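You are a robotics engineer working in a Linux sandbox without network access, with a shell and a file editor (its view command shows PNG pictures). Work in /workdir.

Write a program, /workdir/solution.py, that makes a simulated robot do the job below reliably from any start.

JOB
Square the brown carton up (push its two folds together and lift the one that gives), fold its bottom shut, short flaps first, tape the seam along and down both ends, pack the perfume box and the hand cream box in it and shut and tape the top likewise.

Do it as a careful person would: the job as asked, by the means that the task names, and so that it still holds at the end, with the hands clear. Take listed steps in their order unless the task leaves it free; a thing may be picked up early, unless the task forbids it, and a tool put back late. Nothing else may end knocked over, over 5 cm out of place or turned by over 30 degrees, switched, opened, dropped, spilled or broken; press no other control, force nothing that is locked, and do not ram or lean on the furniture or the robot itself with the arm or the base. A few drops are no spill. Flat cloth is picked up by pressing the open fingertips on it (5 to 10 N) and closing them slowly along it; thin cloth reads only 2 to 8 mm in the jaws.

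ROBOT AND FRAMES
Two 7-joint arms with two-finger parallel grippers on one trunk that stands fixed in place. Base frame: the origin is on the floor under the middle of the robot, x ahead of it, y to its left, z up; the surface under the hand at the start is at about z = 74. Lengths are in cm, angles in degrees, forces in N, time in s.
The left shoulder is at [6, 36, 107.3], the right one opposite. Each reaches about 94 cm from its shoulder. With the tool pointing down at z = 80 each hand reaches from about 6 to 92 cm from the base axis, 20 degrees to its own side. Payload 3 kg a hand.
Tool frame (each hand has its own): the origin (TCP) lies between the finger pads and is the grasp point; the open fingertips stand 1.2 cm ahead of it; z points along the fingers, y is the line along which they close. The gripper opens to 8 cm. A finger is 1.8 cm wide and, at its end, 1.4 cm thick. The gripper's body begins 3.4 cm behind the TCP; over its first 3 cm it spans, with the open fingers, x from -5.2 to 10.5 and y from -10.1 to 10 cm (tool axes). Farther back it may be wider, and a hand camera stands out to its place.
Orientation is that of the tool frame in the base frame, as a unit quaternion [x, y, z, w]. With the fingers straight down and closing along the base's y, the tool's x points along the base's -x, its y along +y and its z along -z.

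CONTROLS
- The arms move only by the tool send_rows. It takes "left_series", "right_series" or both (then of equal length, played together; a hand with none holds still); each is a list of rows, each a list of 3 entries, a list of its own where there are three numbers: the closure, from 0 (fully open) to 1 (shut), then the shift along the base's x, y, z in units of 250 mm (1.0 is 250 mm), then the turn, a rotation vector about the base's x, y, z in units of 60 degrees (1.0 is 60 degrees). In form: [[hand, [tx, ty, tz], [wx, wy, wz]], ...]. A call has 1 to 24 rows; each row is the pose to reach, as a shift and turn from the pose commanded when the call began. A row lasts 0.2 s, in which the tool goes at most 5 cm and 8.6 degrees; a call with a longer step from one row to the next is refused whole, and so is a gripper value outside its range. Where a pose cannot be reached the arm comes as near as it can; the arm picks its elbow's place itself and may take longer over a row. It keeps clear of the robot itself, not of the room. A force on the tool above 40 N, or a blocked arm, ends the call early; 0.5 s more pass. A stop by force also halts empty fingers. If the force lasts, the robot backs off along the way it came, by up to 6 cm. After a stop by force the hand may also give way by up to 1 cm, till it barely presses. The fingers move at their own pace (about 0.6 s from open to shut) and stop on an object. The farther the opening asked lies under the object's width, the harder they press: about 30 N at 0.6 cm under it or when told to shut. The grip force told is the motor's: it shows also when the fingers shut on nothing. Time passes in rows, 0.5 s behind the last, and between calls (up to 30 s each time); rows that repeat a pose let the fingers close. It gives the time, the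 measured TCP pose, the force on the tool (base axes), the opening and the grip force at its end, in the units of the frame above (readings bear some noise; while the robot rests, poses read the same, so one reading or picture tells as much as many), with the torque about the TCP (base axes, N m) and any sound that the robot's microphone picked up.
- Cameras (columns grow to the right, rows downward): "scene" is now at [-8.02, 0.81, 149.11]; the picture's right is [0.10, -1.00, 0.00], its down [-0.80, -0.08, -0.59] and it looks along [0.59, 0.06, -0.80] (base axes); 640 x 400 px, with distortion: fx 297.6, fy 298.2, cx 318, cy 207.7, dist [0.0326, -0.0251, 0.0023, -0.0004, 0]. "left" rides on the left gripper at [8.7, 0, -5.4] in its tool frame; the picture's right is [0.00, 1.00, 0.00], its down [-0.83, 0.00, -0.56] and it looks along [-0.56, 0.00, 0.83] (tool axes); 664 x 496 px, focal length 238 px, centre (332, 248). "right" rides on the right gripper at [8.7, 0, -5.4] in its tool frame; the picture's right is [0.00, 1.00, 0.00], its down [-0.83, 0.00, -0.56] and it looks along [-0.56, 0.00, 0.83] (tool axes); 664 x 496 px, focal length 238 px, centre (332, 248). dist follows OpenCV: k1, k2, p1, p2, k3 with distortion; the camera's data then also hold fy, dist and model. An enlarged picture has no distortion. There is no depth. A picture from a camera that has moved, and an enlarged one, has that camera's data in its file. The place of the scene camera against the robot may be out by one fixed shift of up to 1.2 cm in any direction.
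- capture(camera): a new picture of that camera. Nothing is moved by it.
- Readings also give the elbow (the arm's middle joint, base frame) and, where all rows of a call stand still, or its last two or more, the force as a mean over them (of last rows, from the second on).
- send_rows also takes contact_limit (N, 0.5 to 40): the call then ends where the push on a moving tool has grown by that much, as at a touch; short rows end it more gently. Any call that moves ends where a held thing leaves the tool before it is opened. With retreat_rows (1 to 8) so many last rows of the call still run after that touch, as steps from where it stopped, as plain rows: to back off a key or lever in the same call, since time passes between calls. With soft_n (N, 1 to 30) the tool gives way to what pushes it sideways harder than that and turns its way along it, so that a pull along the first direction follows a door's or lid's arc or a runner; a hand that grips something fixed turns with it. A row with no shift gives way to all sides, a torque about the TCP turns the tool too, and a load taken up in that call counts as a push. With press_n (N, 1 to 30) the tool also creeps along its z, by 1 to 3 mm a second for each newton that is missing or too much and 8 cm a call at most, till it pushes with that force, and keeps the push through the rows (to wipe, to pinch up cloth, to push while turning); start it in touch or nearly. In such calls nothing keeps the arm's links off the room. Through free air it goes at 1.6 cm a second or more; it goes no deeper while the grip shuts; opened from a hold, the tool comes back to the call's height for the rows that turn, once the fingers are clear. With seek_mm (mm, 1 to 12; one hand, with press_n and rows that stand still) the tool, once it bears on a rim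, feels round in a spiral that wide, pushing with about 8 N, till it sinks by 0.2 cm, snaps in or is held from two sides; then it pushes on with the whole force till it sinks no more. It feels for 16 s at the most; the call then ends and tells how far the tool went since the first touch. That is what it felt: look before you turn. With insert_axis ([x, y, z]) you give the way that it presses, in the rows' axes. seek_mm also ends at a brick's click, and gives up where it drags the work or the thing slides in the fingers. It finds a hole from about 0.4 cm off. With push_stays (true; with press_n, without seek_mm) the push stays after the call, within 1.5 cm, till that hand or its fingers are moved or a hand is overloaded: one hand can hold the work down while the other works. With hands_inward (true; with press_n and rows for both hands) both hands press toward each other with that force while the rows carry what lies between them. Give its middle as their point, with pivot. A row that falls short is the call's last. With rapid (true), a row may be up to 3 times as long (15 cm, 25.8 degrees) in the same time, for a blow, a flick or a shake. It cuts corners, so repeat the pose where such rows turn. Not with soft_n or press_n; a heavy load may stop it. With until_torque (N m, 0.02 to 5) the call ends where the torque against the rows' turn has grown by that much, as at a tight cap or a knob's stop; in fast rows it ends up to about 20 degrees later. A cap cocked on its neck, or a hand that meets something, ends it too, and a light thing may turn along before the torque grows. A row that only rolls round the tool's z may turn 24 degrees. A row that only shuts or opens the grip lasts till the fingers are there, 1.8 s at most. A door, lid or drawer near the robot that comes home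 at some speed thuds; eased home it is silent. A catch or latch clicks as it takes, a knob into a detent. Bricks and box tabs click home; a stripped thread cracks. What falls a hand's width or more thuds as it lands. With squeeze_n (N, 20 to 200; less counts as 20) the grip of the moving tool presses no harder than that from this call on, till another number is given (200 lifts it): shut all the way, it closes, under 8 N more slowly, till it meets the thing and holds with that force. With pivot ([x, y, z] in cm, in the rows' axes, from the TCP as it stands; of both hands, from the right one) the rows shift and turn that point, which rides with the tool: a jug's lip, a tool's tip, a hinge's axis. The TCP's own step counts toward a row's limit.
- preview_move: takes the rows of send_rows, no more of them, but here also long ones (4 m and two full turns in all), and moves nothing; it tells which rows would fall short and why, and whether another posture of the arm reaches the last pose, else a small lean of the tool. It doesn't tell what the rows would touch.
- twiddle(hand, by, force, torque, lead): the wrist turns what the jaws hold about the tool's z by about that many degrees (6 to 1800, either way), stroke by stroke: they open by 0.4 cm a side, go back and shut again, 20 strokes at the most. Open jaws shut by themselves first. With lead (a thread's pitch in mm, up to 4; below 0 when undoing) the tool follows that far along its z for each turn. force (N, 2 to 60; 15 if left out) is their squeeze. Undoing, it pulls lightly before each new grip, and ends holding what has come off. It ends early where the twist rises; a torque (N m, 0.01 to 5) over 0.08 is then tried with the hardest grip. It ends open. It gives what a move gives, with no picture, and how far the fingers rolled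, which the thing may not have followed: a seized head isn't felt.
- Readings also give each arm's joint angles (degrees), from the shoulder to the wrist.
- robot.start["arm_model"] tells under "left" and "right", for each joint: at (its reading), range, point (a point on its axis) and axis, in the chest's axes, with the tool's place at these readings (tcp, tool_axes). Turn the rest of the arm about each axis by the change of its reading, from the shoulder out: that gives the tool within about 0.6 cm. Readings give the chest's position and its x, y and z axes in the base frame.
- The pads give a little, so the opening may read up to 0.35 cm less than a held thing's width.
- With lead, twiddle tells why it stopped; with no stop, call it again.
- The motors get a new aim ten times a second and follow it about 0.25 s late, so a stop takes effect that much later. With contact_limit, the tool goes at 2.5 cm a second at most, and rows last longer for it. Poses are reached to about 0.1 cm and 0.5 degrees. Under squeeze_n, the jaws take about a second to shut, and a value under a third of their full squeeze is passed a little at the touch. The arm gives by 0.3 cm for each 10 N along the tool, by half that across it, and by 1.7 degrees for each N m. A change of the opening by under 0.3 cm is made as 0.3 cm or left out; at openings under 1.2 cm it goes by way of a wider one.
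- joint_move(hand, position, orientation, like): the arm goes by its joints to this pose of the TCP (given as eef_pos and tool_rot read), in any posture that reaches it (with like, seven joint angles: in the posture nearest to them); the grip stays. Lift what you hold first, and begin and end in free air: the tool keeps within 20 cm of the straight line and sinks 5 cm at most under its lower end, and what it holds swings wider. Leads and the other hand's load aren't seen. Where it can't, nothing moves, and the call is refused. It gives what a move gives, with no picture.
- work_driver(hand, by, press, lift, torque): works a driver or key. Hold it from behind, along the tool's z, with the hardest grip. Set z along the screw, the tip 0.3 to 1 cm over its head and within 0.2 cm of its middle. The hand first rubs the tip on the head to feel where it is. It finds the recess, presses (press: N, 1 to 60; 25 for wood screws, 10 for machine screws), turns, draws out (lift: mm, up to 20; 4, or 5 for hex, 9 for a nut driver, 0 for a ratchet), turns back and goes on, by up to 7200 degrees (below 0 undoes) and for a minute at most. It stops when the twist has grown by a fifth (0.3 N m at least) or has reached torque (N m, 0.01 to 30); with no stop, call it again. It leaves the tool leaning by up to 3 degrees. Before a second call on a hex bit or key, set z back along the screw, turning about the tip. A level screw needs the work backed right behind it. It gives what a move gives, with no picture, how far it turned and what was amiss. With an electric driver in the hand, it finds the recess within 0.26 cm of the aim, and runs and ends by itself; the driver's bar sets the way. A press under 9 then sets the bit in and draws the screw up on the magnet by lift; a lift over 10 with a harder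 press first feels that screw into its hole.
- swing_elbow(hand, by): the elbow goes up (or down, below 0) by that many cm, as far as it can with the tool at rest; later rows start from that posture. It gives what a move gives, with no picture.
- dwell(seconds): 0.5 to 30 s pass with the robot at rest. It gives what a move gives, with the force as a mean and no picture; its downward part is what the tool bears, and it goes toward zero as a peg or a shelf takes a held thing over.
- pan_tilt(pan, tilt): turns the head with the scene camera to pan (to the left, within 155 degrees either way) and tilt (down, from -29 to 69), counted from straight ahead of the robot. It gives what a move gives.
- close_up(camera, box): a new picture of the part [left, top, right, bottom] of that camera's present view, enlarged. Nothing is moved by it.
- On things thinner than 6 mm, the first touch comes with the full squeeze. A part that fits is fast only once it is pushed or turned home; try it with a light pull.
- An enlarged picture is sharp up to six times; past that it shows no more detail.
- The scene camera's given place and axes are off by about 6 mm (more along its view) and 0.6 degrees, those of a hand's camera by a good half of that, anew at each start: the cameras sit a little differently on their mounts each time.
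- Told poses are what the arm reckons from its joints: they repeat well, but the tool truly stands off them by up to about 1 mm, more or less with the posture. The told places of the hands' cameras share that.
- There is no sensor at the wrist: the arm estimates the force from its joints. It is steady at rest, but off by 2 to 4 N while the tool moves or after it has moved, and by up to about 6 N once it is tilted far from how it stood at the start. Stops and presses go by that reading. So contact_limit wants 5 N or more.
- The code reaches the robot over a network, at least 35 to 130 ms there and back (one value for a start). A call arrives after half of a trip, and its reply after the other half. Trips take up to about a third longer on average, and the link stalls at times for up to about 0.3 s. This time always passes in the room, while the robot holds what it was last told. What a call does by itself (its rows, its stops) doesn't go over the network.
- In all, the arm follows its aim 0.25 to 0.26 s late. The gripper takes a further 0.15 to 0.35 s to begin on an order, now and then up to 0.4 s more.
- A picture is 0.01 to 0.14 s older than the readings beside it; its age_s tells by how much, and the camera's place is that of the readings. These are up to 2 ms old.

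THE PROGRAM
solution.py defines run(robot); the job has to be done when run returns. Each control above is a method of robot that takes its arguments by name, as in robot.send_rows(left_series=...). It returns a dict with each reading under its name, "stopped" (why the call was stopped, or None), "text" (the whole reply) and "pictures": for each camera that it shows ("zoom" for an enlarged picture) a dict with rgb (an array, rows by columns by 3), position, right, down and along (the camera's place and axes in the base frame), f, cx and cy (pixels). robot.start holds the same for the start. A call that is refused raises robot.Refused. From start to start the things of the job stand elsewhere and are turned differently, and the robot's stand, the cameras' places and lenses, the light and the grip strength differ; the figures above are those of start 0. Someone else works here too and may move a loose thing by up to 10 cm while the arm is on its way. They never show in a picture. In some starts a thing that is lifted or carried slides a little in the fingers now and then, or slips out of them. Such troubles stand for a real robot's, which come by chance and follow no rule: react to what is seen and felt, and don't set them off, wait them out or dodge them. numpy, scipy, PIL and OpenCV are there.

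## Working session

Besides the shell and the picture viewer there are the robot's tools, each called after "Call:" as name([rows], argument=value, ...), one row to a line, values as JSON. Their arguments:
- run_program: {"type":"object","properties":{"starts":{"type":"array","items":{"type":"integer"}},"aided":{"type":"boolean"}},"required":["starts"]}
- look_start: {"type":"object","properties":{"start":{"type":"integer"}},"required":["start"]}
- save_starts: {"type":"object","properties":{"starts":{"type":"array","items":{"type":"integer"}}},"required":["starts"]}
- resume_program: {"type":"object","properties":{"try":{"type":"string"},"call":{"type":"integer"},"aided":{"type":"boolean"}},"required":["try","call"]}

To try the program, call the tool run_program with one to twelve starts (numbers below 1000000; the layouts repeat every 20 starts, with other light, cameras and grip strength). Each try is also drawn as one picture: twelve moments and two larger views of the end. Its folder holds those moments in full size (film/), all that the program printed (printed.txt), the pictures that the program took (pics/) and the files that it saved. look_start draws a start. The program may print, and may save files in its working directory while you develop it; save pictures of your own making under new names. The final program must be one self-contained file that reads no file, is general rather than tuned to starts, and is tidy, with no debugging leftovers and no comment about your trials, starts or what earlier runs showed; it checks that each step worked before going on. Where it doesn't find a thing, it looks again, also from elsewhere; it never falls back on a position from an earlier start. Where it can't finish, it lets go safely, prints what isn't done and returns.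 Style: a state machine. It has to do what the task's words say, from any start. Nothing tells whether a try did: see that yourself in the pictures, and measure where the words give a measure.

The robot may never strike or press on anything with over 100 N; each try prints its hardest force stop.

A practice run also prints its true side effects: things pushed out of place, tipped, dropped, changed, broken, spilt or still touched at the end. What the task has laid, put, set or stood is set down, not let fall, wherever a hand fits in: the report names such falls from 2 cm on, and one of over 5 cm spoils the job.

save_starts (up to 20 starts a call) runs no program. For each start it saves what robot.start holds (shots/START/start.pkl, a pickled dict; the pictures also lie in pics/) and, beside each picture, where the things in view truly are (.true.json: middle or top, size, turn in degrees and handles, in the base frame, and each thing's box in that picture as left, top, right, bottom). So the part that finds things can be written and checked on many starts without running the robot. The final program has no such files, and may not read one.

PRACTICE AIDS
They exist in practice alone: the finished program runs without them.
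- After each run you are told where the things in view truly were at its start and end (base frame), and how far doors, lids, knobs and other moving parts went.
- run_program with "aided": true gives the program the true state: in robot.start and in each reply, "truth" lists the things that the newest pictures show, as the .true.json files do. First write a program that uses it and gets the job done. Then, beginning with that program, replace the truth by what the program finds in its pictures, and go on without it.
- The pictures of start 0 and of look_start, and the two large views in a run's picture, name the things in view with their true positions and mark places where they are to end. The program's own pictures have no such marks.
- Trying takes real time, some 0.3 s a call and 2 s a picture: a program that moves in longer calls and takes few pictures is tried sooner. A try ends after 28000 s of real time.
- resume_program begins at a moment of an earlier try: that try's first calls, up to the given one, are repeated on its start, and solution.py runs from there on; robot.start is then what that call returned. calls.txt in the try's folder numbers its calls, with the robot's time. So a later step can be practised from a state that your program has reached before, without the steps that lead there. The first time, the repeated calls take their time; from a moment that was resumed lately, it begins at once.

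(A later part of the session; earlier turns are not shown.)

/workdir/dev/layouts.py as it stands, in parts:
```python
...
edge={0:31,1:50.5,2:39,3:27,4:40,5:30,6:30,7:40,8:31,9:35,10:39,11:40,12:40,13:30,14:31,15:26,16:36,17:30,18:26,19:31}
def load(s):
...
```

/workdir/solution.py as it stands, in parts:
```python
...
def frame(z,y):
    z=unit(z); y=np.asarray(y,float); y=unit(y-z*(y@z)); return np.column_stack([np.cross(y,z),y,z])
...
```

```bash
mkdir -p /workdir/dev/src; cd /workdir/dev/src; cat > 10_base.py <<'E'
"""Erect the brown carton, tape its bottom, pack two boxes and tape its top.

Lengths are in cm and angles in degrees, all in the base frame. The job runs as a
state machine (class Job); every state looks at its result before the next begins.
"""
import math
from collections import namedtuple

import cv2
import numpy as np
from scipy.optimize import least_squares
from scipy.spatial.transform import Rotation

X, Y, Z = np.eye(3)
HANDS = ('left', 'right')
SIDE = {'left': -1, 'right': 1}
TABLE = 74.0

# The carton. Its creases lie on the inner faces of the card.
LENGTH, WIDTH, CARD, FLAP = 22.0, 15.0, 0.36, 7.55
LONG_WALL, SHORT_WALL = 9.6, 8.8
HALF_LENGTH, HALF_WIDTH = LENGTH / 2 + CARD, WIDTH / 2 + CARD
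OPEN_END = LONG_WALL / 2 + FLAP     # from the middle of the walls to the flaps' free edges
SHUT_END = LONG_WALL / 2 + 0.2      # ... and to the outside of shut flaps
FLAT_HALF = (LENGTH + WIDTH) / 2

# The goods, in the order in which they are stacked, and the tray under them.
GOODS = {'perfume box': (11.5, 5.0, 3.8), 'hand cream box': (12.5, 4.2, 3.4)}
TRAY_SIZE, TRAY_FLOOR = (27.0, 17.0, 1.2), TABLE + 0.5

# The tape gun in its own frame: x toward the nose, z along the roll's axle.
GUN_ROLL, GUN_ROLL_RADIUS = np.array([3.6, 0.8, 0.0]), 5.45
GUN_ROLLER, GUN_ROLLER_RADIUS = np.array([14.15, -5.05, 0.0]), 1.2
GUN_GRIP = np.array([-6.0, -1.6, 0.0])
GUN_HANDLE = (12.8, 2.3)
GUN_HEIGHT = 5.8

TIP, PAD = 1.1, 0.85                # the fingertip's edges lie at tool z = TIP, x = +-PAD


class Trouble(Exception):
    """A step did not go as planned."""


# ---------------------------------------------------------------- geometry

def heading(yaw):
    return np.array([math.cos(math.radians(yaw)), math.sin(math.radians(yaw)), 0.0])


def yaw_of(vector):
    return math.degrees(math.atan2(vector[1], vector[0]))


def wrap(angle, period=360.0):
    return (angle + period / 2) % period - period / 2


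def turn(axis, angle):
    return Rotation.from_rotvec(np.asarray(axis) * math.radians(angle)).as_matrix()


def rotation_vector(R):
    return np.degrees(Rotation.from_matrix(R).as_rotvec())


def tool(camera_yaw, lean_yaw=0.0, lean=0.0):
    """The tool pointing down, its camera toward one yaw and its top leaning toward another."""
    x = heading(camera_yaw)
    return turn(heading(lean_yaw + 90), lean) @ np.column_stack([x, np.cross(x, Z), -Z])


class Pose(namedtuple('Pose', 'p R')):
    def by(self, shift):
        return Pose(self.p + shift, self.R)

    def up(self, height):
        return self.by(Z * height)

    def at_height(self, z):
        return self.up(z - self.p[2])


class Spot(namedtuple('Spot', 'x y yaw')):
    """A place and a direction on the table."""

    @property
    def along(self):
        return heading(self.yaw)

    @property
    def across(self):
        return heading(self.yaw + 90)

    def at(self, along=0.0, across=0.0, z=TABLE):
        return np.array([self.x, self.y, z]) + self.along * along + self.across * across

    def moved(self, along=0.0, across=0.0, yaw=0.0):
        return Spot(*self.at(along, across)[:2], self.yaw + yaw)

    def toward(self, other, share):
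        return Spot(*(np.array(self) + (np.array(other) - np.array(self)) * share))

    def facing(self, yaw, period=180.0):
        """The same thing, described by its direction nearest to this yaw."""
        return Spot(self.x, self.y, yaw + wrap(self.yaw - yaw, period))

    def distance(self, other):
        return math.hypot(self.x - other.x, self.y - other.y)

    def near(self, other, distance, angle):
        return self.distance(other) <= distance and abs(wrap(self.yaw - other.yaw)) <= angle


# ---------------------------------------------------------------- arms

class Arms:
    """Turns lists of poses into calls of the robot and keeps track of what it was told."""

    PARK = {'left': Pose(np.array([42.0, 26.0, 110.0]), tool(180)),
            'right': Pose(np.array([42.0, -44.0, 110.0]), tool(180))}
    PARK_JOINTS = {'left': [2.6, -33.1, 11.4, 145.7, 6.7, 66.9, 9.6],
                   'right': [-8.3, -33.4, -3.8, 146.5, -2.2, 66.8, -10.5]}
    CLEAR_HEIGHT = 105.0

    def __init__(self, robot):
        self.robot = robot
        self.reply = robot.start
        self.aim = {hand: self.pose(hand) for hand in HANDS}
        self.closure = {hand: min(1.0, max(0.0, 1 - self.opening(hand) / 8)) for hand in HANDS}
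        self.sounds = ''

    def pose(self, hand):
        return Pose(np.array(self.reply[hand + '_eef_pos'], float),
                    Rotation.from_quat(self.reply[hand + '_tool_rot']).as_matrix())

    def opening(self, hand):
        return self.reply[hand + '_grip_width']

    def force(self, hand):
        return np.array(self.reply.get(hand + '_mean force', self.reply[hand + '_wrist_force']))

    def sync(self, *hands):
        for hand in hands or HANDS:
            self.aim[hand] = self.pose(hand)

    def call(self, control, **arguments):
        try:
            self.reply = getattr(self.robot, control)(**arguments)
        except self.robot.Refused as refusal:
            raise Trouble('%s was refused: %s' % (control, refusal))
        self.sounds += ' '.join(line for line in self.reply['text'].split('\n') if 'heard' in line)
        return self.reply['stopped']

    def heard(self, sound):
        """Whether this sound came since the last time of asking."""
        sounds, self.sounds = self.sounds, ''
        return sound in sounds

    def play(self, paths, step=4.5, hold=0, **options):
        """Move the hands together through their lists of poses; True if a touch ended the move."""
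        rows = {hand: [] for hand in paths}
        last = {hand: self.aim[hand] for hand in paths}
        for poses in zip(*paths.values()):
            legs = {hand: (pose.p - last[hand].p, rotation_vector(pose.R @ last[hand].R.T))
                    for hand, pose in zip(paths, poses)}
            count = max(max(math.ceil(np.linalg.norm(shift) / step - 1e-6),
                            math.ceil(np.linalg.norm(spin) / 8 - 1e-6), 1) for shift, spin in legs.values())
            for hand, (shift, spin) in legs.items():
                p, R = last[hand]
                rows[hand] += [Pose(p + shift * k / count, turn(spin, k / count) @ R)
                               for k in range(1, count + 1)]
                last[hand] = rows[hand][-1]
        for hand in paths:
            rows[hand] += [last[hand]] * hold
        for first in range(0, count_of(rows), 24):
            if self.send({hand: rows[hand][first:first + 24] for hand in paths}, options):
                return True
        return False

    def send(self, rows, options):
        series = {hand + '_series': [[float(self.closure[hand]), ((p - self.aim[hand].p) / 25).tolist(),
                                      (rotation_vector(R @ self.aim[hand].R.T) / 60).tolist()]
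                                     for p, R in poses] for hand, poses in rows.items()}
        stopped = self.call('send_rows', **series, **options)
        if stopped:
            self.sync(*rows)
            if 'as much as was asked' in stopped:
                return True
            raise Trouble(stopped)
        for hand, poses in rows.items():
            self.aim[hand], pose = poses[-1], self.pose(hand)
            if 'press_n' in options:
                self.sync(hand)
            elif (np.linalg.norm(pose.p - poses[-1].p) > 1.6
                  or np.linalg.norm(rotation_vector(pose.R @ poses[-1].R.T)) > 5):
                self.sync(*rows)
                raise Trouble('the %s hand did not reach its pose' % hand)
        return False

    def move(self, hand, poses, brace=False, **options):
        """Move one hand; with brace the other keeps pushing as it does."""
        paths = {hand: poses}
        if brace:
            other = HANDS[hand == 'left']
            paths[other] = [self.aim[other]] * len(poses)
        return self.play(paths, **options)

    def both(self, pose_of, ways, **options):
        """Move both hands through pose_of(hand, *way) for each way."""
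        return self.play({hand: [pose_of(hand, *way) for way in ways] for hand in HANDS}, **options)

    def grip(self, hand, closure, **options):
        self.closure[hand] = closure
        self.move(hand, [self.aim[hand]], hold=6, **options)

    def touch(self, hand, direction, reach, step=0.06):
        """Feel slowly along a direction; True if something was met."""
        return self.move(hand, [self.aim[hand].by(direction * reach)], step=step, contact_limit=5)

    def park(self, *hands):
        """Lift the hands clear and bring the arms to their resting posture, out of the scene's view."""
        hands = hands or HANDS
        lifted = {hand: self.aim[hand].at_height(max(self.aim[hand].p[2], self.CLEAR_HEIGHT)) for hand in hands}
        self.play({hand: [lifted[hand], Pose(self.PARK[hand].p, lifted[hand].R)] for hand in hands})
        for hand in hands:
            self.call('joint_move', hand=hand, position=self.PARK[hand].p.tolist(), like=self.PARK_JOINTS[hand],
                      orientation=Rotation.from_matrix(self.PARK[hand].R).as_quat().tolist())
            self.sync(hand)


def count_of(rows):
    return len(next(iter(rows.values())))
E
cat > 30_poses.py <<'E'


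# ---------------------------------------------------------------- where the hands go

def drag_pose(hand, middle, line_yaw, height):
    """Shut fingers on the flat carton, on either side of a middle point, cameras outward."""
    outward = line_yaw + (180 if hand == 'left' else 0)
    p = middle + heading(outward) * 10
    to_shoulder = np.array([6.0, -36.0 * SIDE[hand], p[2]]) - p
    R = tool(outward, yaw_of(to_shoulder), float(np.clip(3 * (np.linalg.norm(to_shoulder) - 75), 0, 20)))
    return Pose(np.array([p[0], p[1], TABLE + height]) - R[:, 2] * TIP, R)


def fold_pose(hand, flat, along, height, lean=6.0):
    """The inner edge of the shut fingertips in a fold; along counts from the flat carton's left fold."""
    outward = flat.yaw + (180 if hand == 'left' else 0)
    R = tool(outward, outward, lean)
    return Pose(flat.at(along - FLAT_HALF, 0, TABLE + height) - R @ [-PAD, 0, TIP], R)


class Tumble(namedtuple('Tumble', 'half near far half_height side height roll dip')):
    """A quarter turn of the carton, pinched between both hands; its near face goes up.

    half: half the distance between the pinched walls. near, far, half_height: the carton's outline
    round its middle, seen along the pinch. side, height: where the fingers touch, toward the robot
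    and up from the middle. roll, dip: how the hands are turned at first and how far they point down.
    """
    CLOSURE = 0.625

    def pose(self, hand, start, end, share, gap, lift):
        """start and end are spots whose yaw points from the left hand to the right one."""
        spot = start.toward(end, share)
        axis, near = spot.along, -spot.across
        tip = turn(axis, -90 * share)
        foot = min((tip @ (near * a + Z * b))[2] for a in (self.near, -self.far)
                   for b in (-self.half_height[0], self.half_height[1]))
        outward = spot.yaw + (180 if hand == 'left' else 0)
        R = turn(axis, self.roll) @ tool(outward + 180, outward, 90 - self.dip)
        p = heading(outward) * (self.half + gap) + near * self.side + Z * self.height - R @ [PAD, 0, TIP]
        return Pose(spot.at(z=TABLE - foot + lift) + tip @ p, tip @ R)


STAND_UP = Tumble(HALF_LENGTH + 0.05, OPEN_END, OPEN_END, (HALF_WIDTH, HALF_WIDTH), 1.2, 3.4, 30, 7)
ONTO_END = Tumble(HALF_WIDTH, HALF_LENGTH, HALF_LENGTH, (OPEN_END, SHUT_END), 4.5, 1.5, 30, 10)
ONTO_BOTTOM = Tumble(HALF_WIDTH, OPEN_END, SHUT_END, (HALF_LENGTH, HALF_LENGTH), 4.2, 5.0, 90, 15)


def flap_pose(hinge, outward, angle, radius, gap, R, edges, face=1):
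    """Fingertip edges against a flap that leans inward by angle: on its outer face (1) or inner (-1)."""
    c, s = math.cos(math.radians(angle)), math.sin(math.radians(angle))
    along, normal = Z * c - heading(outward) * s, face * (heading(outward) * c + Z * s)
    edges = np.array(edges) @ R.T
    return Pose(hinge + along * (radius - edges.mean(0) @ along)
                + normal * (CARD / 2 + gap - (edges @ normal).min()), R)


def short_flap_pose(hand, spot, middle, angle, gap=0.0, radius=None):
    """The inner finger of an open hand on a short flap; middle is the height of the walls' middle."""
    outward = spot.yaw + (180 if hand == 'left' else 0)
    hinge = spot.at(SIDE[hand] * (LENGTH + CARD) / 2, 0, middle + SHORT_WALL / 2)
    radius = radius or np.interp(angle, [0, 70, 135], [5.5, 4.5, 3.6])
    edges = [[0, SIDE[hand] * y, TIP] for y in (4.0, 5.4)]
    return flap_pose(hinge, outward, angle, radius, gap, tool(spot.yaw - 90, outward, 15), edges)


def long_flap_pose(hand, spot, middle, angle, gap=0.0, radius=None, face=1):
    """Both fingers of an open hand on a long flap."""
    outward = spot.yaw + 90 * SIDE[hand]
    hinge = spot.at(0, SIDE[hand] * (WIDTH + CARD) / 2, middle + LONG_WALL / 2)
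    radius = radius or np.interp(angle, [0, 90], [5.5, 4.4])
    R = tool(outward, outward, 25 if face > 0 else 15)
    return flap_pose(hinge, outward, angle, radius, gap, R, [[-PAD, 0, TIP], [PAD, 0, TIP]], face)


def holding_pose(spot, along, z, lean):
    """The open left hand with a finger on each long flap, its lowest edge at z."""
    R = tool(spot.yaw - 25, spot.yaw - 25, lean)
    p = spot.at(along) - R[:, 2] * TIP
    return Pose(np.array([p[0], p[1], z - (R @ [PAD, 0, TIP])[2]]), R)


def gun_grip_pose(gun):
    return Pose(gun.at(*GUN_GRIP[:2], TABLE + GUN_HEIGHT / 2), tool(gun.yaw + 180))


def gun_axes(spot, angle):
    """The gun's axes over the seam; angle is that of its nose below the way along the seam."""
    c, s = math.cos(math.radians(angle)), math.sin(math.radians(angle))
    return np.column_stack([c * spot.along - s * Z, -s * spot.along - c * Z, spot.across])


def roller_pose(spot, along, z, angle):
    """The right hand's pose that puts the gun's roller at this place over the seam."""
    axes = gun_axes(spot, angle)
    return Pose(spot.at(along, 0, z) + axes @ (GUN_GRIP - GUN_ROLLER), axes @ tool(180))


def roller_place(pose):
    return pose.p + pose.R @ tool(180).T @ (GUN_ROLLER - GUN_GRIP)


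def box_pose(box, top):
    """The left hand on a box's sides, camera toward the box's yaw and tilted up to clear the carton's rim."""
    return Pose(box.at(0.6, 0, top - 0.8), tool(box.yaw, box.yaw + 180, 18))


# ---------------------------------------------------------------- room on the table

def hand_points():
    fingers = [[x, y, z] for x in (-0.9, 0.9) for y in (-2.5, 0, 2.5) for z in (TIP, -1.5)]
    body = [[x, y, z] for x in (-1.9, 1.9) for y in np.linspace(-10.1, 10.1, 7) for z in (-3.4, -7, -11)]
    blocks = [[x, y, z] for x in (-5.3, 7.3, 10.8) for y in (-2, 2) for z in (-4.8, -8.5)]
    wrist = [heading(a) * r + Z * z for a in range(0, 360, 45) for r, z in ((4.4, -11), (4.6, -16), (5.6, -21))]
    return np.array(fingers + body + blocks + wrist, float)


HAND_POINTS = hand_points()
Obstacle = namedtuple('Obstacle', 'spot half radius height')


def points_of(poses):
    return np.vstack([HAND_POINTS @ R.T + p for p, R in poses])


def outline(spot, half_along, half_across):
    steps = np.linspace(-1, 1, 13)
    rim = [(a, b) for a in steps for b in (-1, 1)] + [(a, b) for a in (-1, 1) for b in steps]
    return np.array([spot.at(a * half_along, b * half_across) for a, b in rim])


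class Room:
    """What stands on the table, and where the carton can be worked on."""

    def __init__(self, edge, leaflet, goods, gun):
        self.edge = edge
        first, second = goods.values()
        tray = Spot((first.x + second.x) / 2, (first.y + second.y) / 2, yaw_of(first.at() - second.at()))
        self.obstacles = [Obstacle(tray, np.array(TRAY_SIZE[:2]) / 2 - 1, 1, TRAY_SIZE[2])]
        self.obstacles += [Obstacle(goods[name], np.array(size[:2]) / 2, 0, TRAY_FLOOR - TABLE + size[2])
                           for name, size in GOODS.items()]
        self.obstacles += [Obstacle(gun.moved(*GUN_ROLL[:2]), (0, 0), GUN_ROLL_RADIUS, GUN_HEIGHT),
                           Obstacle(gun.moved(10.5, -3, -29), (4, 0), 2.2, GUN_HEIGHT),
                           Obstacle(gun.moved(-8.9, GUN_GRIP[1]), (GUN_HANDLE[0] / 2, 0), 1.2, 4.2),
                           Obstacle(leaflet.moved(8), (8, 21), 0, 26)]

    def clearance(self, points):
        """The least distance of these points (..., n, 3) from anything on the table."""
        least = np.inf
        for spot, half, radius, height in self.obstacles:
            local = (points - spot.at()) @ np.column_stack([spot.along, spot.across])
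            beside = np.linalg.norm(np.maximum(np.abs(local) - half, 0), axis=-1) - radius
            above = points[..., 2] - TABLE - height
            distance = np.where(np.maximum(beside, above) < 0, np.maximum(beside, above),
                                np.hypot(np.maximum(beside, 0), np.maximum(above, 0)))
            least = np.minimum(least, distance.min(-1))
        return least

    def roomiest(self, points, wish, xs, ys, enough=2.5, pull=0.05):
        """The place for points (given round the origin) that has room and lies near the wished one."""
        grid = np.array([[x, y, 0] for x in xs for y in ys], float)
        room = np.minimum(self.clearance(grid[:, None] + points), enough)
        return grid[np.argmax(room - pull * np.linalg.norm(grid[:, :2] - wish[:2], axis=1)), :2]

    def station(self):
        """Where the carton stands while it is closed, turned over and packed."""
        x = max(53.0, self.edge + 12)
        line = Spot(0, 0, FOLD_YAW)
        poses = [STAND_UP.pose(hand, line, line, 1, gap, 0) for hand in HANDS for gap in (0, 2.5)]
        poses += [short_flap_pose(hand, line, TABLE + SHUT_END, 160) for hand in HANDS]
        poses += [ONTO_BOTTOM.pose(hand, Spot(0, 0, 273), Spot(0, 0, 285), share, gap, 0)
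                  for hand in HANDS for share in (0, 1) for gap in (0, 2.5)]
        points = np.vstack([points_of(poses)] + [outline(Spot(0, 0, yaw), HALF_LENGTH + 1, HALF_WIDTH + 1)
                                                 for yaw in (195, 220, 245)])
        return Spot(*self.roomiest(points, (x, -13), [x], np.arange(-19, -8.9)), FOLD_YAW)

    def squaring_points(self, flat):
        tube = flat.moved(TUBE_SHIFT)
        poses = [fold_pose('left', flat, -2, 0.35), fold_pose('left', flat, 5, 1.1, 15),
                 fold_pose('right', flat, 2 * FLAT_HALF + 2, 0.9)]
        poses += [STAND_UP.pose(hand, tube, tube, 0, gap, 0) for hand in HANDS for gap in (0, 3)]
        return np.vstack([points_of(poses), outline(flat, FLAT_HALF, OPEN_END)])

    def squaring_spot(self, station):
        """Where the flat carton should lie so that the hands can open it and pick it up."""
        xs, ys = np.arange(max(self.edge + 10, 46), max(self.edge + 14, 64)), np.arange(-25, -4.9)
        return Spot(*self.roomiest(self.squaring_points(Spot(0, 0, 270)), (station.x, station.y + 1), xs, ys), 270)

    def drag_path(self, start, goal):
        """Spots through which the flat carton can be slid and turned to its goal."""
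        count = max(2, math.ceil(abs(goal.yaw - start.yaw) / 10))
        path = [start]
        for share in np.arange(count) / count:
            wish = start.toward(goal, share)
            if share == 0 and abs(goal.yaw - start.yaw) < 15:
                continue
            xs = [x for x in np.arange(-8, 8.1) + path[-1].x if self.edge + 9 < x] or [self.edge + 10]
            points = outline(Spot(0, 0, wish.yaw), FLAT_HALF, OPEN_END)
            path.append(Spot(*self.roomiest(points, wish, xs, np.arange(-8, 8.1) + path[-1].y, 2.0), wish.yaw))
        return path + [goal]


FOLD_YAW = 245.0        # the carton's direction while its short flaps are folded and while it is packed
TUBE_SHIFT = 4.5        # how far the middle moves to the right when the flat carton is opened
E
cat > 40_job.py <<'E'


# ---------------------------------------------------------------- the job

class Job:
    """Each state is a method that returns the next state."""

    def __init__(self, robot):
        self.arms = Arms(robot)
        self.eyes = Eyes(robot, self.arms)
        self.carton = self.room = self.station = self.gun = None
        self.stance = 'flat'
        self.packed = []

    def run(self):
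        state = self.survey
        while state:
            state = state()

    @property
    def middle(self):
        """The height of the middle of the walls."""
        return TABLE + (OPEN_END if self.stance == 'bottom up' else SHUT_END)

    @property
    def tape_yaw(self):
        return float(np.interp(self.station.x, [53, 65], [205, 192]))

    def look(self, flaps):
        self.arms.park()
        self.carton = self.eyes.carton(self.stance, flaps, self.carton)

    # ---- opening the flat carton

    def survey(self):
        self.arms.park()
        edge, leaflet, self.goods, self.gun, self.carton = self.eyes.survey()
        self.room = Room(edge, leaflet, self.goods, self.gun)
        self.station = self.room.station()
        return self.place_flat

    def place_flat(self):
        """Press on the flat carton with both hands and slide it to where it can be opened."""
        arms, goal = self.arms, self.room.squaring_spot(self.station)
        flat = self.carton = self.carton.facing(goal.yaw, 360)
        if flat.near(goal, 2.5, 5) and self.room.clearance(self.room.squaring_points(flat)) > min(
                1.0, self.room.clearance(self.room.squaring_points(goal)) - 0.7):
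            return self.square
        path = [spot for spot in self.room.drag_path(flat, goal) if abs(spot.yaw - flat.yaw) < 72]
        line = 270 - (path[-1].yaw - flat.yaw) / 2
        offset = turn(Z, -flat.yaw) @ heading(line - 90) * 4

        def pose(hand, spot, height):
            return drag_pose(hand, spot.at(*offset[:2]), line + spot.yaw - flat.yaw, height)
        arms.closure = {hand: 1.0 for hand in HANDS}
        arms.both(pose, [(flat, 22), (flat, 9)])
        self.carton = self.eyes.flat_from_hands(flat)
        if not self.carton.near(flat, 2, 5):
            return self.place_flat
        arms.both(pose, [(flat, 1.9)])
        arms.both(pose, [(flat, 1.3)], step=0.3, hold=6, press_n=7)
        sunk = {hand: pose(hand, flat, 0).p[2] - arms.aim[hand].p[2] for hand in HANDS}
        arms.both(lambda hand, spot: pose(hand, spot, -sunk[hand]), [(spot,) for spot in path],
                  step=1.2, hold=1, press_n=7)
        arms.both(pose, [(path[-1], 9)])
        arms.sync()
        self.carton = self.eyes.flat_from_hands(path[-1].moved(*(self.carton.at() - flat.at()) @ turn(Z, flat.yaw)[:, :2]))
        return self.place_flat

    def square(self):
        """Push the folds together, lift the right one, and bend the walls past square so that they stay."""
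        arms, flat = self.arms, self.carton
        span = 2 * FLAT_HALF

        def left(along, height=0.35, lean=6.0):
            return fold_pose('left', flat, along, height, lean)

        def right(angle, shift=0.0):
            arc = heading(angle) * WIDTH
            return fold_pose('right', flat, LENGTH + arc[0] + shift, CARD + arc[1])
        arms.closure = {hand: 1.0 for hand in HANDS}
        arms.play({'left': [left(-2, 20), left(-2, 8)], 'right': [right(2, 2).up(20), right(2, 2).up(8)]})
        self.carton = self.eyes.flat_from_hands(flat)
        if not self.carton.near(flat, 1, 2):
            return self.place_flat
        flat = self.carton
        arms.sync()
        arms.play({'left': [left(-2, 8), left(-2, 1.5)], 'right': [right(2, 2).up(8), right(2, 2).up(1)]})
        arms.play({'left': [left(-2), left(0.7)], 'right': [right(2, 2), right(2, -0.7)]}, step=0.3, hold=3)
        angles = [3, 4, 6, 8, 10, 13, 16, 20, 25, 30, 35, 40]
        bites = np.interp(angles, [2, 8, 20, 35], [0.7, 0.6, 0.15, 0.0])
        arms.play({'left': [left(bite) for bite in bites],
                   'right': [right(angle, -bite) for angle, bite in zip(angles, bites)]}, hold=1)
        self.eyes.note('opened 40')
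        angles = np.linspace(42, 84, 22)
        slides = np.interp(angles, [42, 46, 72], [0.3, 1, 11])
        heights = np.interp(angles, [40, 44], [0.35, 1.1])
        leans = np.interp(angles, [50, 62, 84], [6, 12, 28])
        arms.play({'left': [left(*way) for way in zip(slides, heights, leans)],
                   'right': [right(*way) for way in zip(angles, slides)]}, hold=2)
        self.eyes.note('opened 84')
        arms.move('right', [arms.aim['right'].up(-0.35)], hold=2, brace=True)
        arms.move('left', [arms.aim['left'].by(3 * Z - 2 * flat.along)], step=1, brace=True)
        arms.move('left', [left(-3, 18, 0)], hold=2, brace=True)
        arms.sync('right')
        start = arms.aim['right']
        arms.move('right', [start.by(right(angle).p - right(86).p) for angle in np.linspace(86, 130, 22)],
                  hold=2, press_n=14)
        self.eyes.note('overfolded')
        arms.call('dwell', seconds=14)
        arms.sync('right')
        start = arms.aim['right']
        arms.move('right', [start.by(right(angle).p - right(132).p).up((132 - angle) * 0.04)
                            for angle in np.linspace(130, 90, 15)], hold=1)
        arms.move('right', [arms.aim['right'].up(6)])
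        self.stance, self.carton = 'lying', flat.moved(TUBE_SHIFT)
        self.look((0, 0))
        return self.stand_up

    # ---- turning the carton

    def tumble(self, tumble, start, end):
        arms = self.arms

        def pose(hand, share, gap, lift):
            return tumble.pose(hand, start, end, share, gap, lift)
        arms.closure = {hand: Tumble.CLOSURE for hand in HANDS}
        arms.both(pose, [(0, 6, 12), (0, 2.5, 0)])
        self.eyes.note('beside')
        arms.sync()
        arms.both(pose, [(0, -0.3, 0)], step=0.5, hold=3)
        self.eyes.note('pinched')
        arms.both(pose, [(share, -0.3, 1.2) for share in np.linspace(0, 1, 19)], step=1.5, hold=2)
        self.eyes.note('turned')
        arms.both(pose, [(1, -0.3, 0.1)], step=0.4, hold=2)
        arms.both(pose, [(1, 2, 0.1)], step=0.5)
        arms.both(pose, [(1, 5, 12)])

    def stand_up(self):
        """Stand the open tube on its top flaps."""
        self.tumble(STAND_UP, self.carton, self.station)
        self.stance, self.carton = 'bottom up', self.station
        self.look((0, 0))
        return self.fold_short_flaps

    def turn_onto_end(self):
        goal = self.station._replace(yaw=183.0)
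        self.tumble(ONTO_END, self.carton.moved(yaw=90), goal.moved(yaw=90))
        self.stance, self.carton = 'on end', goal
        self.look((0, 0))
        return self.turn_onto_bottom

    def turn_onto_bottom(self):
        goal = self.station._replace(yaw=195.0)
        self.tumble(ONTO_BOTTOM, self.carton.moved(yaw=90), goal.moved(yaw=90))
        self.stance, self.carton = 'upright', goal
        self.look((0, 0))
        return self.open_top

    def swivel(self, goal, flap_angle):
        """Take the carton between the hands by its long flaps and turn it on the table."""
        arms, start = self.arms, self.carton

        def pose(hand, spot, *way):
            return long_flap_pose(hand, spot, self.middle, *way)
        arms.closure = {hand: 0.0 for hand in HANDS}
        arms.both(lambda hand: Pose(start.at(0, 20 * SIDE[hand], 107), tool(180 if hand == 'left' else 260)), [()])
        arms.both(lambda hand, lift: pose(hand, start, flap_angle, 2.5).up(lift), [(7,), (0,)])
        arms.both(pose, [(start, angle) for angle in np.linspace(flap_angle, 12, 6)], step=1.5)
        arms.both(pose, [(start.toward(goal, share), 12) for share in np.linspace(0, 1, 13)], step=1.5, hold=1)
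        self.carton = goal
        self.eyes.note('swivelled')

    # ---- closing an end

    def fold_short_flaps(self):
        """Fold both short flaps far past level and hold them there, so that they stay down."""
        arms = self.arms

        def pose(hand, *way):
            return short_flap_pose(hand, self.carton, self.middle, *way)
        arms.closure = {hand: 0.0 for hand in HANDS}
        arms.both(pose, [(0, 2.5, 13), (0, 2.5)])
        arms.both(pose, [(angle,) for angle in range(0, 161, 5)], hold=2)
        self.eyes.note('short over')
        arms.call('dwell', seconds=6)
        arms.both(pose, [(angle,) for angle in range(160, 55, -10)] + [(60, 1, 4.5)])
        self.look((90, 0 if self.stance == 'bottom up' else -47))
        return self.fold_long_flaps

    def fold_long_flaps(self):
        arms = self.arms
        self.swivel(self.station._replace(yaw=self.tape_yaw), 0 if self.stance == 'bottom up' else -50)

        def pose(hand, *way):
            return long_flap_pose(hand, self.carton, self.middle, *way)
        arms.both(pose, [(angle, -0.5 * angle / 90) for angle in range(18, 91, 6)], hold=12)
        self.eyes.note('long shut')
        arms.both(pose, [(angle, 0.2) for angle in (80, 65, 50, 35)] + [(30, 3, 7)])
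        self.look((90, 49))
        return self.take_gun

    def take_gun(self):
        arms = self.arms
        arms.closure['right'] = 0.2
        arms.move('right', [gun_grip_pose(self.gun).up(height) for height in (25, 9)])
        self.gun = self.eyes.gun_from_hand(self.gun)
        grip = gun_grip_pose(self.gun)
        arms.move('right', [grip.up(4), grip], hold=1)
        arms.grip('right', 1.0, squeeze_n=200)
        self.eyes.note('gun gripped')
        arms.move('right', [grip.up(3)], step=1)
        arms.move('right', [grip.up(24)])
        return self.tape

    def press_flaps(self, along, lean, approach):
        """The left hand comes down on both long flaps and keeps pressing."""
        top = self.middle + SHUT_END
        pose = holding_pose(self.carton, along, top, lean)
        self.arms.closure['left'] = 0.0
        self.arms.move('left', [pose.up(approach + 4).by(-16 * self.carton.across), pose.up(approach)])
        self.arms.move('left', [pose.up(-0.1)], step=0.8)
        self.arms.move('left', [self.arms.aim['left']], hold=8, press_n=18, push_stays=True)

    def release_flaps(self):
        lifted = self.arms.aim['left'].up(5)
        self.arms.move('left', [lifted, lifted.up(3).by(-22 * self.carton.across)], brace=True)

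    def tape(self):
        """Roll the tape up the far wall, along the seam and down the near wall, and cut it."""
        arms, spot, top = self.arms, self.carton, self.middle + SHUT_END
        reach = HALF_LENGTH + GUN_ROLLER_RADIUS

        def pose(along, height, angle):
            return roller_pose(spot, along, top + height, angle)

        def roll(ways, step=0.5):
            arms.move('right', [pose(*way) for way in ways], step=step, hold=2)
            self.eyes.note('rolled %.1f %.1f' % ways[-1][:2], spot, top)

        def roller():
            offset = roller_place(arms.pose('right')) - spot.at(z=top)
            return offset @ spot.along, offset[2]
        ready = pose(-reach - 4, 2, 98)
        arms.move('right', [Pose(spot.at(0, 30, top + 20), turn(Z, -30) @ arms.aim['right'].R),
                            ready.by(12 * spot.across), ready, pose(-reach - 2.5, -5.5, 98)])
        self.press_flaps(7.5, 12, 7)
        arms.sync('right')
        self.eyes.note('free', spot, top)
        arms.touch('right', spot.along, 4, step=0.15)
        far = roller()[0]
        self.eyes.note('far wall', spot, top)
        roll([(far + 0.6, -5.5, 98), (far + 0.6, -0.3, 98), (far + 0.7, 0.7, 98), (far + 1.0, 1.5, 98), (far + 2.0, 1.7, 98)])
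        arms.touch('right', -Z, 1.4)
        level = roller()[1]
        self.eyes.note('top', spot, top)
        roll([(far + 2.0, level - 0.12, 98), (-5, level - 0.12, 98)])
        self.release_flaps()
        roll([(0, level - 0.17, 108), (5, level - 0.25, 120), (9, level - 0.3, 130)], step=1)
        self.press_flaps(-6, 0, 5)
        near = far + 2 * reach
        roll([(near - 1.6, level - 0.25, 136), (near - 0.8, level - 0.2, 139), (near + 0.3, level - 0.5, 140),
              (near + 0.7, -0.5, 140), (near + 0.7, -1.9, 140)])
        arms.touch('right', -spot.along, 1.6, step=0.08)
        near = roller()[0]
        self.eyes.note('near wall', spot, top)
        roll([(near - 0.3, -2, 140), (near - 0.3, -5.5, 140)])
        for angle, bite in ((134, 0.3), (129, 0.25), (124, 0.0), (119, -0.25)):
            roll([(near - bite, -5.5, angle)])
            if arms.heard('snap'):
                break
        arms.move('right', [pose(near + 4, -5.5, 125)], step=1)
        self.release_flaps()
        return self.return_gun

    def return_gun(self):
        arms, spot, top = self.arms, self.carton, self.middle + SHUT_END
        grip = gun_grip_pose(self.gun)
        away = roller_pose(spot, 16, top + 4, 100)
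        arms.move('right', [away, away.by(14 * spot.across - 6 * spot.along)])
        arms.park('right')
        arms.move('right', [grip.up(22), grip.up(1.5)])
        arms.touch('right', -Z, 2.2, step=0.1)
        self.eyes.note('gun down')
        arms.grip('right', 0.2)
        arms.move('right', [arms.aim['right'].up(9)])
        self.gun = self.eyes.gun_from_hand(self.gun)
        self.look('taped')
        return self.turn_onto_end if self.stance == 'bottom up' else None

    # ---- packing

    def open_top(self):
        """Turn the carton to the left arm and bend its long flaps outward to make room for the hand."""
        arms = self.arms
        self.swivel(self.station, 0)
        arms.both(lambda hand, *way: long_flap_pose(hand, self.carton, self.middle, *way), [(0, 2), (0, 2, 11)])

        def pose(hand, angle, gap=0.0, radius=5.5):
            return long_flap_pose(hand, self.carton, self.middle, angle, gap, radius, face=-1)
        arms.both(pose, [(0, 1.2, 11), (0, 1.2)])
        arms.both(pose, [(angle,) for angle in np.linspace(0, -95, 17)], hold=5)
        arms.both(pose, [(angle, 0.2) for angle in np.linspace(-95, -35, 5)] + [(-20, 0, 12)])
        self.look((0, -47))
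        return self.pack

    def swing_left(self, start_yaw, box, top, height):
        """Carry the left hand over to a box's place, turning it the way its wrist allows."""
        start = self.arms.aim['left'].p
        goal = box_pose(box, top).at_height(height)
        self.arms.move('left', [Pose(start + (goal.p - start) * share,
                                     box_pose(box._replace(yaw=start_yaw + (box.yaw - start_yaw) * share), top).R)
                                for share in (0.25, 0.5, 0.75, 1)])

    def pack(self):
        """Lay the next box across the middle of the carton, where the short flaps sweep past it."""
        arms = self.arms
        name = next(name for name in GOODS if name not in self.packed)
        length, width, height = GOODS[name]
        box, top = self.goods[name].facing(50), TRAY_FLOOR + height
        opened = 1 - (width + 2.4) / 8
        arms.closure['left'] = opened
        self.swing_left(180, box, top, 98)
        arms.move('left', [box_pose(box, top).up(9)])
        box = self.eyes.box_from_hand(name, box)
        arms.move('left', [box_pose(box, top).up(3), box_pose(box, top)], hold=1)
        arms.grip('left', 1.0, squeeze_n=20)
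        self.eyes.note('box gripped')
        arms.move('left', [box_pose(box, top).up(3)], step=1)
        arms.move('left', [box_pose(box, top).at_height(99)])
        place = self.carton.moved(yaw=-270)
        top = TABLE + CARD + sum(GOODS[other][2] for other in self.packed) + height
        self.swing_left(box.yaw, place, top, 99)
        self.eyes.held_box(name)
        arms.sync('left')
        goal = box_pose(place, top)
        arms.move('left', [goal.at_height(96), goal.up(1)], step=1.5)
        arms.move('left', [goal.up(0.3)], step=0.3, hold=1)
        self.eyes.note('box set')
        arms.grip('left', opened)
        arms.move('left', [goal.at_height(97)], step=2)
        self.eyes.packed_box(name)
        self.packed.append(name)
        self.look((0, -47))
        return self.pack if len(self.packed) < len(GOODS) else self.fold_short_flaps


def run(robot):
    Job(robot).run()
E
cat > truth_eyes.py <<'E'


import pickle, traceback
EDGES={0:31,1:50.5,2:39,3:27,4:40,5:30,6:30,7:40,8:31,9:35,10:39,11:40,12:40,13:30,14:31,15:26,16:36,17:30,18:26,19:31}
GUNX={0:52.4,1:72.1,2:61.9,3:47.6,4:60.7,5:49.8,6:50.8,9:54.2,10:59.5,11:60.3,12:58.6,13:52.6,14:52.8,15:44.9,16:55.6,17:49.5,18:45.5}
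LOG=open('log.txt','w',buffering=1)
def log(*a): print(*a,file=LOG)
def f1(v): return '['+' '.join('%.1f'%x for x in v)+']'
def true_carton(T,stance):
    """spot from whichever wall is listed"""
    P=lambda n:T.get('brown carton'+n)
    if stance=='flat':
        t=P('') or P(' inside')
        if t is None: return None
        c=np.array(t['centre']) if 'centre' in t else np.array(t['top'])+4.3*heading(t['yaw']+90)
        return Spot(c[0],c[1],t['yaw']).moved(7.5)
    pairs=[(P(' left wall'),P(' right wall'),0),(P(''),P(' back wall'),90)]
    if stance=='lying' and P(''): return Spot(*P('')['centre'][:2],P('')['yaw'])
    if stance=='on end': pairs=pairs[1:]
    for a,b,o in pairs:
        if a and b:
            a,b=np.array(a['centre']),np.array(b['centre']); return Spot(*((a+b)/2)[:2],yaw_of(b-a)+o)
class Eyes:
    def __init__(s,robot,arms): s.robot=robot; s.arms=arms; s.n=0; s.T={}; s.cam=robot.start['pictures'].get('scene'); s.stance='flat'
    def keep(s,r,label,**kw):
        s.now={t['name']:t for t in r.get('truth',[])}; s.T.update(s.now); s.n+=1
        for k,p in r['pictures'].items():
            p=dict(p); p['png']=cv2.imencode('.png',p.pop('rgb'))[1]
            pickle.dump(dict(pic=p,truth=s.now,label=label,cam=k,poses={h:tuple(s.arms.pose(h)) for h in HANDS},open={h:s.arms.opening(h) for h in HANDS},**kw),open('%02d_%s_%s.pkl'%(s.n,label,k),'wb'))
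    def zoom(s,P,half,label,**kw):
        if s.cam is None: s.cam=s.robot.capture(camera='scene')['pictures']['scene']
        c=s.cam; d=P-c['position']; z=d@c['along']; q=np.array([c['cx']+c['f']*(d@c['right'])/z,c['cy']+c['f']*(d@c['down'])/z]); w=half*c['f']/z
        s.keep(s.robot.close_up(camera='scene',box=[int(max(0,q[0]-w)),int(max(0,q[1]-w*.75)),int(min(640,q[0]+w)),int(min(400,q[1]+w*.75))]),label,**kw)
    def spot(s,n): t=s.T[n]; return Spot(*t['centre'][:2],t['yaw'])
    def angles(s): return ' '.join(sorted(''.join(w[0] if w!='back' else 'K' for w in n.split()[2:])+'=%.0f'%t['now'] for n,t in s.now.items() if 'now' in t and abs(t['now'])>0.9))
    def survey(s):
        s.keep(s.robot.capture(camera='scene'),'survey'); s.zoom(np.array([55,-12,74.]),62,'surveyz')
        gun=s.spot('red tape gun'); edge=min(GUNX,key=lambda k:abs(GUNX[k]-gun.x)); edge=EDGES[edge] if abs(GUNX[edge]-gun.x)<.11 else gun.x-20.5
        L=s.spot('carton leaflet') if 'carton leaflet' in s.T else Spot(edge+59,-18,-90)
        out=edge,L.moved(yaw=90).facing(0).moved(-9.7),{n:s.spot(n) for n in GOODS},gun,true_carton(s.T,'flat'); log('survey',out); return out
    def flat_from_hands(s,guess):
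        for h in HANDS: s.keep(s.robot.capture(camera=h),'flat',guess=tuple(guess))
        if not true_carton(s.now,'flat'): s.zoom(guess.at(),30,'flatz')
        t=(true_carton(s.now,'flat') or true_carton(s.T,'flat')).facing(guess.yaw,360); log('flat',f1(guess),'true',f1(t),s.angles()); s.note('hover'); return t
    def carton(s,stance,flaps,guess):
        s.stance=stance; s.zoom(guess.at(z=84),27,'carton',stance=stance,flaps=flaps,guess=tuple(guess)); t=true_carton(s.now,stance)
        log('CARTON',stance,flaps,f1(guess),'true',t and f1(t.facing(guess.yaw)),s.angles(),[(f1(s.now[n]['centre']),s.now[n]['yaw'],s.now[n]['tilt']) for n in GOODS if n in s.now and stance=='upright'])
        s.note('parked')
        if t and not t.facing(guess.yaw).near(guess,0.8,2): log('  OFF'); return t.facing(guess.yaw)
        return guess
    def gun_from_hand(s,guess):
        s.keep(s.robot.capture(camera='right'),'gun',guess=tuple(guess)); t=s.spot('red tape gun'); log('gun',f1(guess),'true',f1(t),'red tape gun' in s.now); return t
    def box_from_hand(s,name,guess):
        s.keep(s.robot.capture(camera='left'),'box',guess=tuple(guess),name=name); t=s.spot(name).facing(guess.yaw); log(name,f1(guess),'true',f1(t)); return t
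    def held_box(s,name): s.keep(s.robot.capture(camera='left'),'held',name=name); log('held',s.now.get(name)); s.note('over')
    def packed_box(s,name): s.keep(s.robot.capture(camera='left'),'packed',name=name); log('packed',s.now.get(name))
    def note(s,tag,spot=None,top=None):
        a=s.arms; o=[]
        for h in HANDS: o.append('%s %s e%s F%s w%.2f J%s'%(h[0],f1(a.pose(h).p),f1(a.pose(h).p-a.aim[h].p),f1(a.force(h)),a.opening(h),[round(x) for x in a.reply[h+'_joint angles']]))
        if spot: q=roller_place(a.pose('right'))-spot.at(z=top); o.append('ROLLER %.2f %.2f %.2f Ft %.1f %s'%(q@spot.along,q@spot.across,q[2],a.force('right')@spot.along,set(a.sounds.split())))
        log('  ','t=%.0f'%a.reply['time'],tag,' | '.join(o).replace(', ',','))
E
cat > dev_tail.py <<'E'


def run(robot):
    job=Job(robot); state=job.survey
    try:
        while state:
            log('STATE',state.__name__,job.station and f1(job.station)); name=state.__name__; state=state()
        print('finished')
    except Exception as e:
        job.eyes.note('FAILED'); log(traceback.format_exc()); log(job.arms.reply['text']); print('FAILED in',name,repr(e)[:200])
E
cat > ../build_truth.sh <<'E'
cd /workdir/dev/src; cat 10_base.py 30_poses.py 40_job.py truth_eyes.py dev_tail.py > /workdir/solution.py; python3 -m py_compile /workdir/solution.py
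E
bash ../build_truth.sh; cd /workdir/dev; cat > t3.py <<'E'
import sys,os; os.chdir('/tmp'); sys.path[:0]=['/workdir','/workdir/dev']
from solution import *
import layouts,time
for s in range(20):
    T=layouts.load(s)
    if 'red tape gun' not in T: continue
    sp=lambda n:Spot(*T[n]['centre'][:2],T[n]['yaw']); edge=layouts.edge[s]; t0=time.time()
    L=sp('carton leaflet') if 'carton leaflet' in T else Spot(edge+59,-18,-90)
    room=Room(edge,L.moved(yaw=90).facing(0).moved(-9.7),{n:sp(n) for n in GOODS},sp('red tape gun')); st=room.station(); g=room.squaring_spot(st)
    flat=sp('brown carton').moved(7.5).facing(270,360); path=room.drag_path(flat,g)
    print(s,f1(st),f1(g),'%.1f'%room.clearance(room.squaring_points(g)),f1(flat),' '.join('%.0f,%.0f(%.0f)'%(p.x,p.y,room.clearance(outline(p,FLAT_HALF,OPEN_END))) for p in path),'%.1fs'%(time.time()-t0))
E
python3 t3.py
```

```text
0 [53.0 -13.0 245.0] [46.0 -22.0 270.0] 2.2 [49.4 -21.8 297.0] 49,-22(7) 49,-22(7) 48,-22(8) 47,-22(9) 46,-22(8) 0.2s
1 [62.5 -13.0 245.0] [60.5 -12.0 270.0] 2.1 [72.7 -17.1 290.0] 73,-17(3) 73,-17(3) 67,-16(3) 60,-12(2) 0.1s
2 [53.0 -15.0 245.0] [53.0 -14.0 270.0] 3.2 [64.6 -22.9 281.0] 65,-23(5) 59,-19(5) 53,-14(4) 0.1s
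3 [53.0 -12.0 245.0] [53.0 -14.0 270.0] -0.3 [45.5 -16.0 270.0] 46,-16(5) 50,-15(4) 53,-14(4) 0.2s
4 [53.0 -13.0 245.0] [50.0 -16.0 270.0] 1.1 [63.9 -5.4 403.0] 64,-5(2) 64,-5(2) 63,-6(3) 62,-7(4) 61,-7(3) 60,-8(4) 59,-9(5) 58,-10(5) 57,-10(4) 56,-11(4) 55,-12(4) 54,-13(2) 52,-15(2) 53,-15(2) 51,-15(3) 50,-16(5) 0.2s
5 [53.0 -13.0 245.0] [46.0 -14.0 270.0] 0.7 [57.9 -16.6 305.0] 58,-17(1) 56,-17(3) 55,-17(2) 52,-16(2) 49,-15(2) 46,-14(3) 0.2s
6 [53.0 -13.0 245.0] [62.0 -12.0 270.0] 1.7 [44.5 -16.1 253.0] 45,-16(6) 45,-16(6) 53,-14(5) 62,-12(4) 0.1s
9 [53.0 -13.0 245.0] [52.0 -12.0 270.0] 1.4 [57.6 -10.6 335.0] 58,-11(5) 58,-11(5) 57,-11(3) 56,-11(2) 56,-12(2) 55,-12(2) 54,-12(3) 53,-12(4) 52,-12(6) 0.2s
10 [53.0 -13.0 245.0] [49.0 -17.0 270.0] 1.4 [59.1 -18.4 283.0] 59,-18(2) 54,-18(3) 49,-17(4) 0.1s
11 [53.0 -13.0 245.0] [50.0 -17.0 270.0] 1.6 [66.6 -16.4 290.0] 67,-16(5) 67,-16(5) 59,-16(4) 50,-17(4) 0.1s
12 [53.0 -17.0 245.0] [51.0 -21.0 270.0] 1.1 [66.6 -22.5 291.0] 67,-23(5) 67,-23(5) 62,-22(3) 57,-22(3) 51,-21(3) 0.1s
13 [53.0 -17.0 245.0] [48.0 -21.0 270.0] 0.7 [50.5 -21.0 270.0] 50,-21(5) 50,-21(5) 48,-21(5) 0.1s
14 [53.0 -13.0 245.0] [47.0 -17.0 270.0] -0.6 [52.9 -20.9 276.0] 53,-21(1) 52,-20(2) 47,-17(-0) 0.1s
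15 [53.0 -9.0 245.0] [55.0 -6.0 270.0] -0.1 [56.5 0.5 363.0] 56,0(1) 55,0(2) 56,-1(3) 56,-2(2) 53,-4(2) 52,-6(2) 52,-9(2) 52,-9(2) 53,-9(3) 55,-8(2) 55,-7(3) 55,-6(4) 0.2s
16 [53.0 -13.0 245.0] [46.0 -21.0 270.0] 1.5 [58.1 -17.8 316.0] 58,-18(4) 58,-18(4) 56,-19(5) 53,-19(5) 51,-20(7) 48,-21(7) 46,-21(6) 0.2s
17 [53.0 -12.0 245.0] [46.0 -10.0 270.0] 2.0 [56.8 -12.0 288.0] 57,-12(4) 57,-12(4) 52,-11(3) 46,-10(3) 0.1s
18 [53.0 -13.0 245.0] [46.0 -14.0 270.0] 2.1 [41.9 -24.0 253.0] 42,-24(4) 42,-24(4) 44,-19(11) 46,-14(6) 0.1s
```

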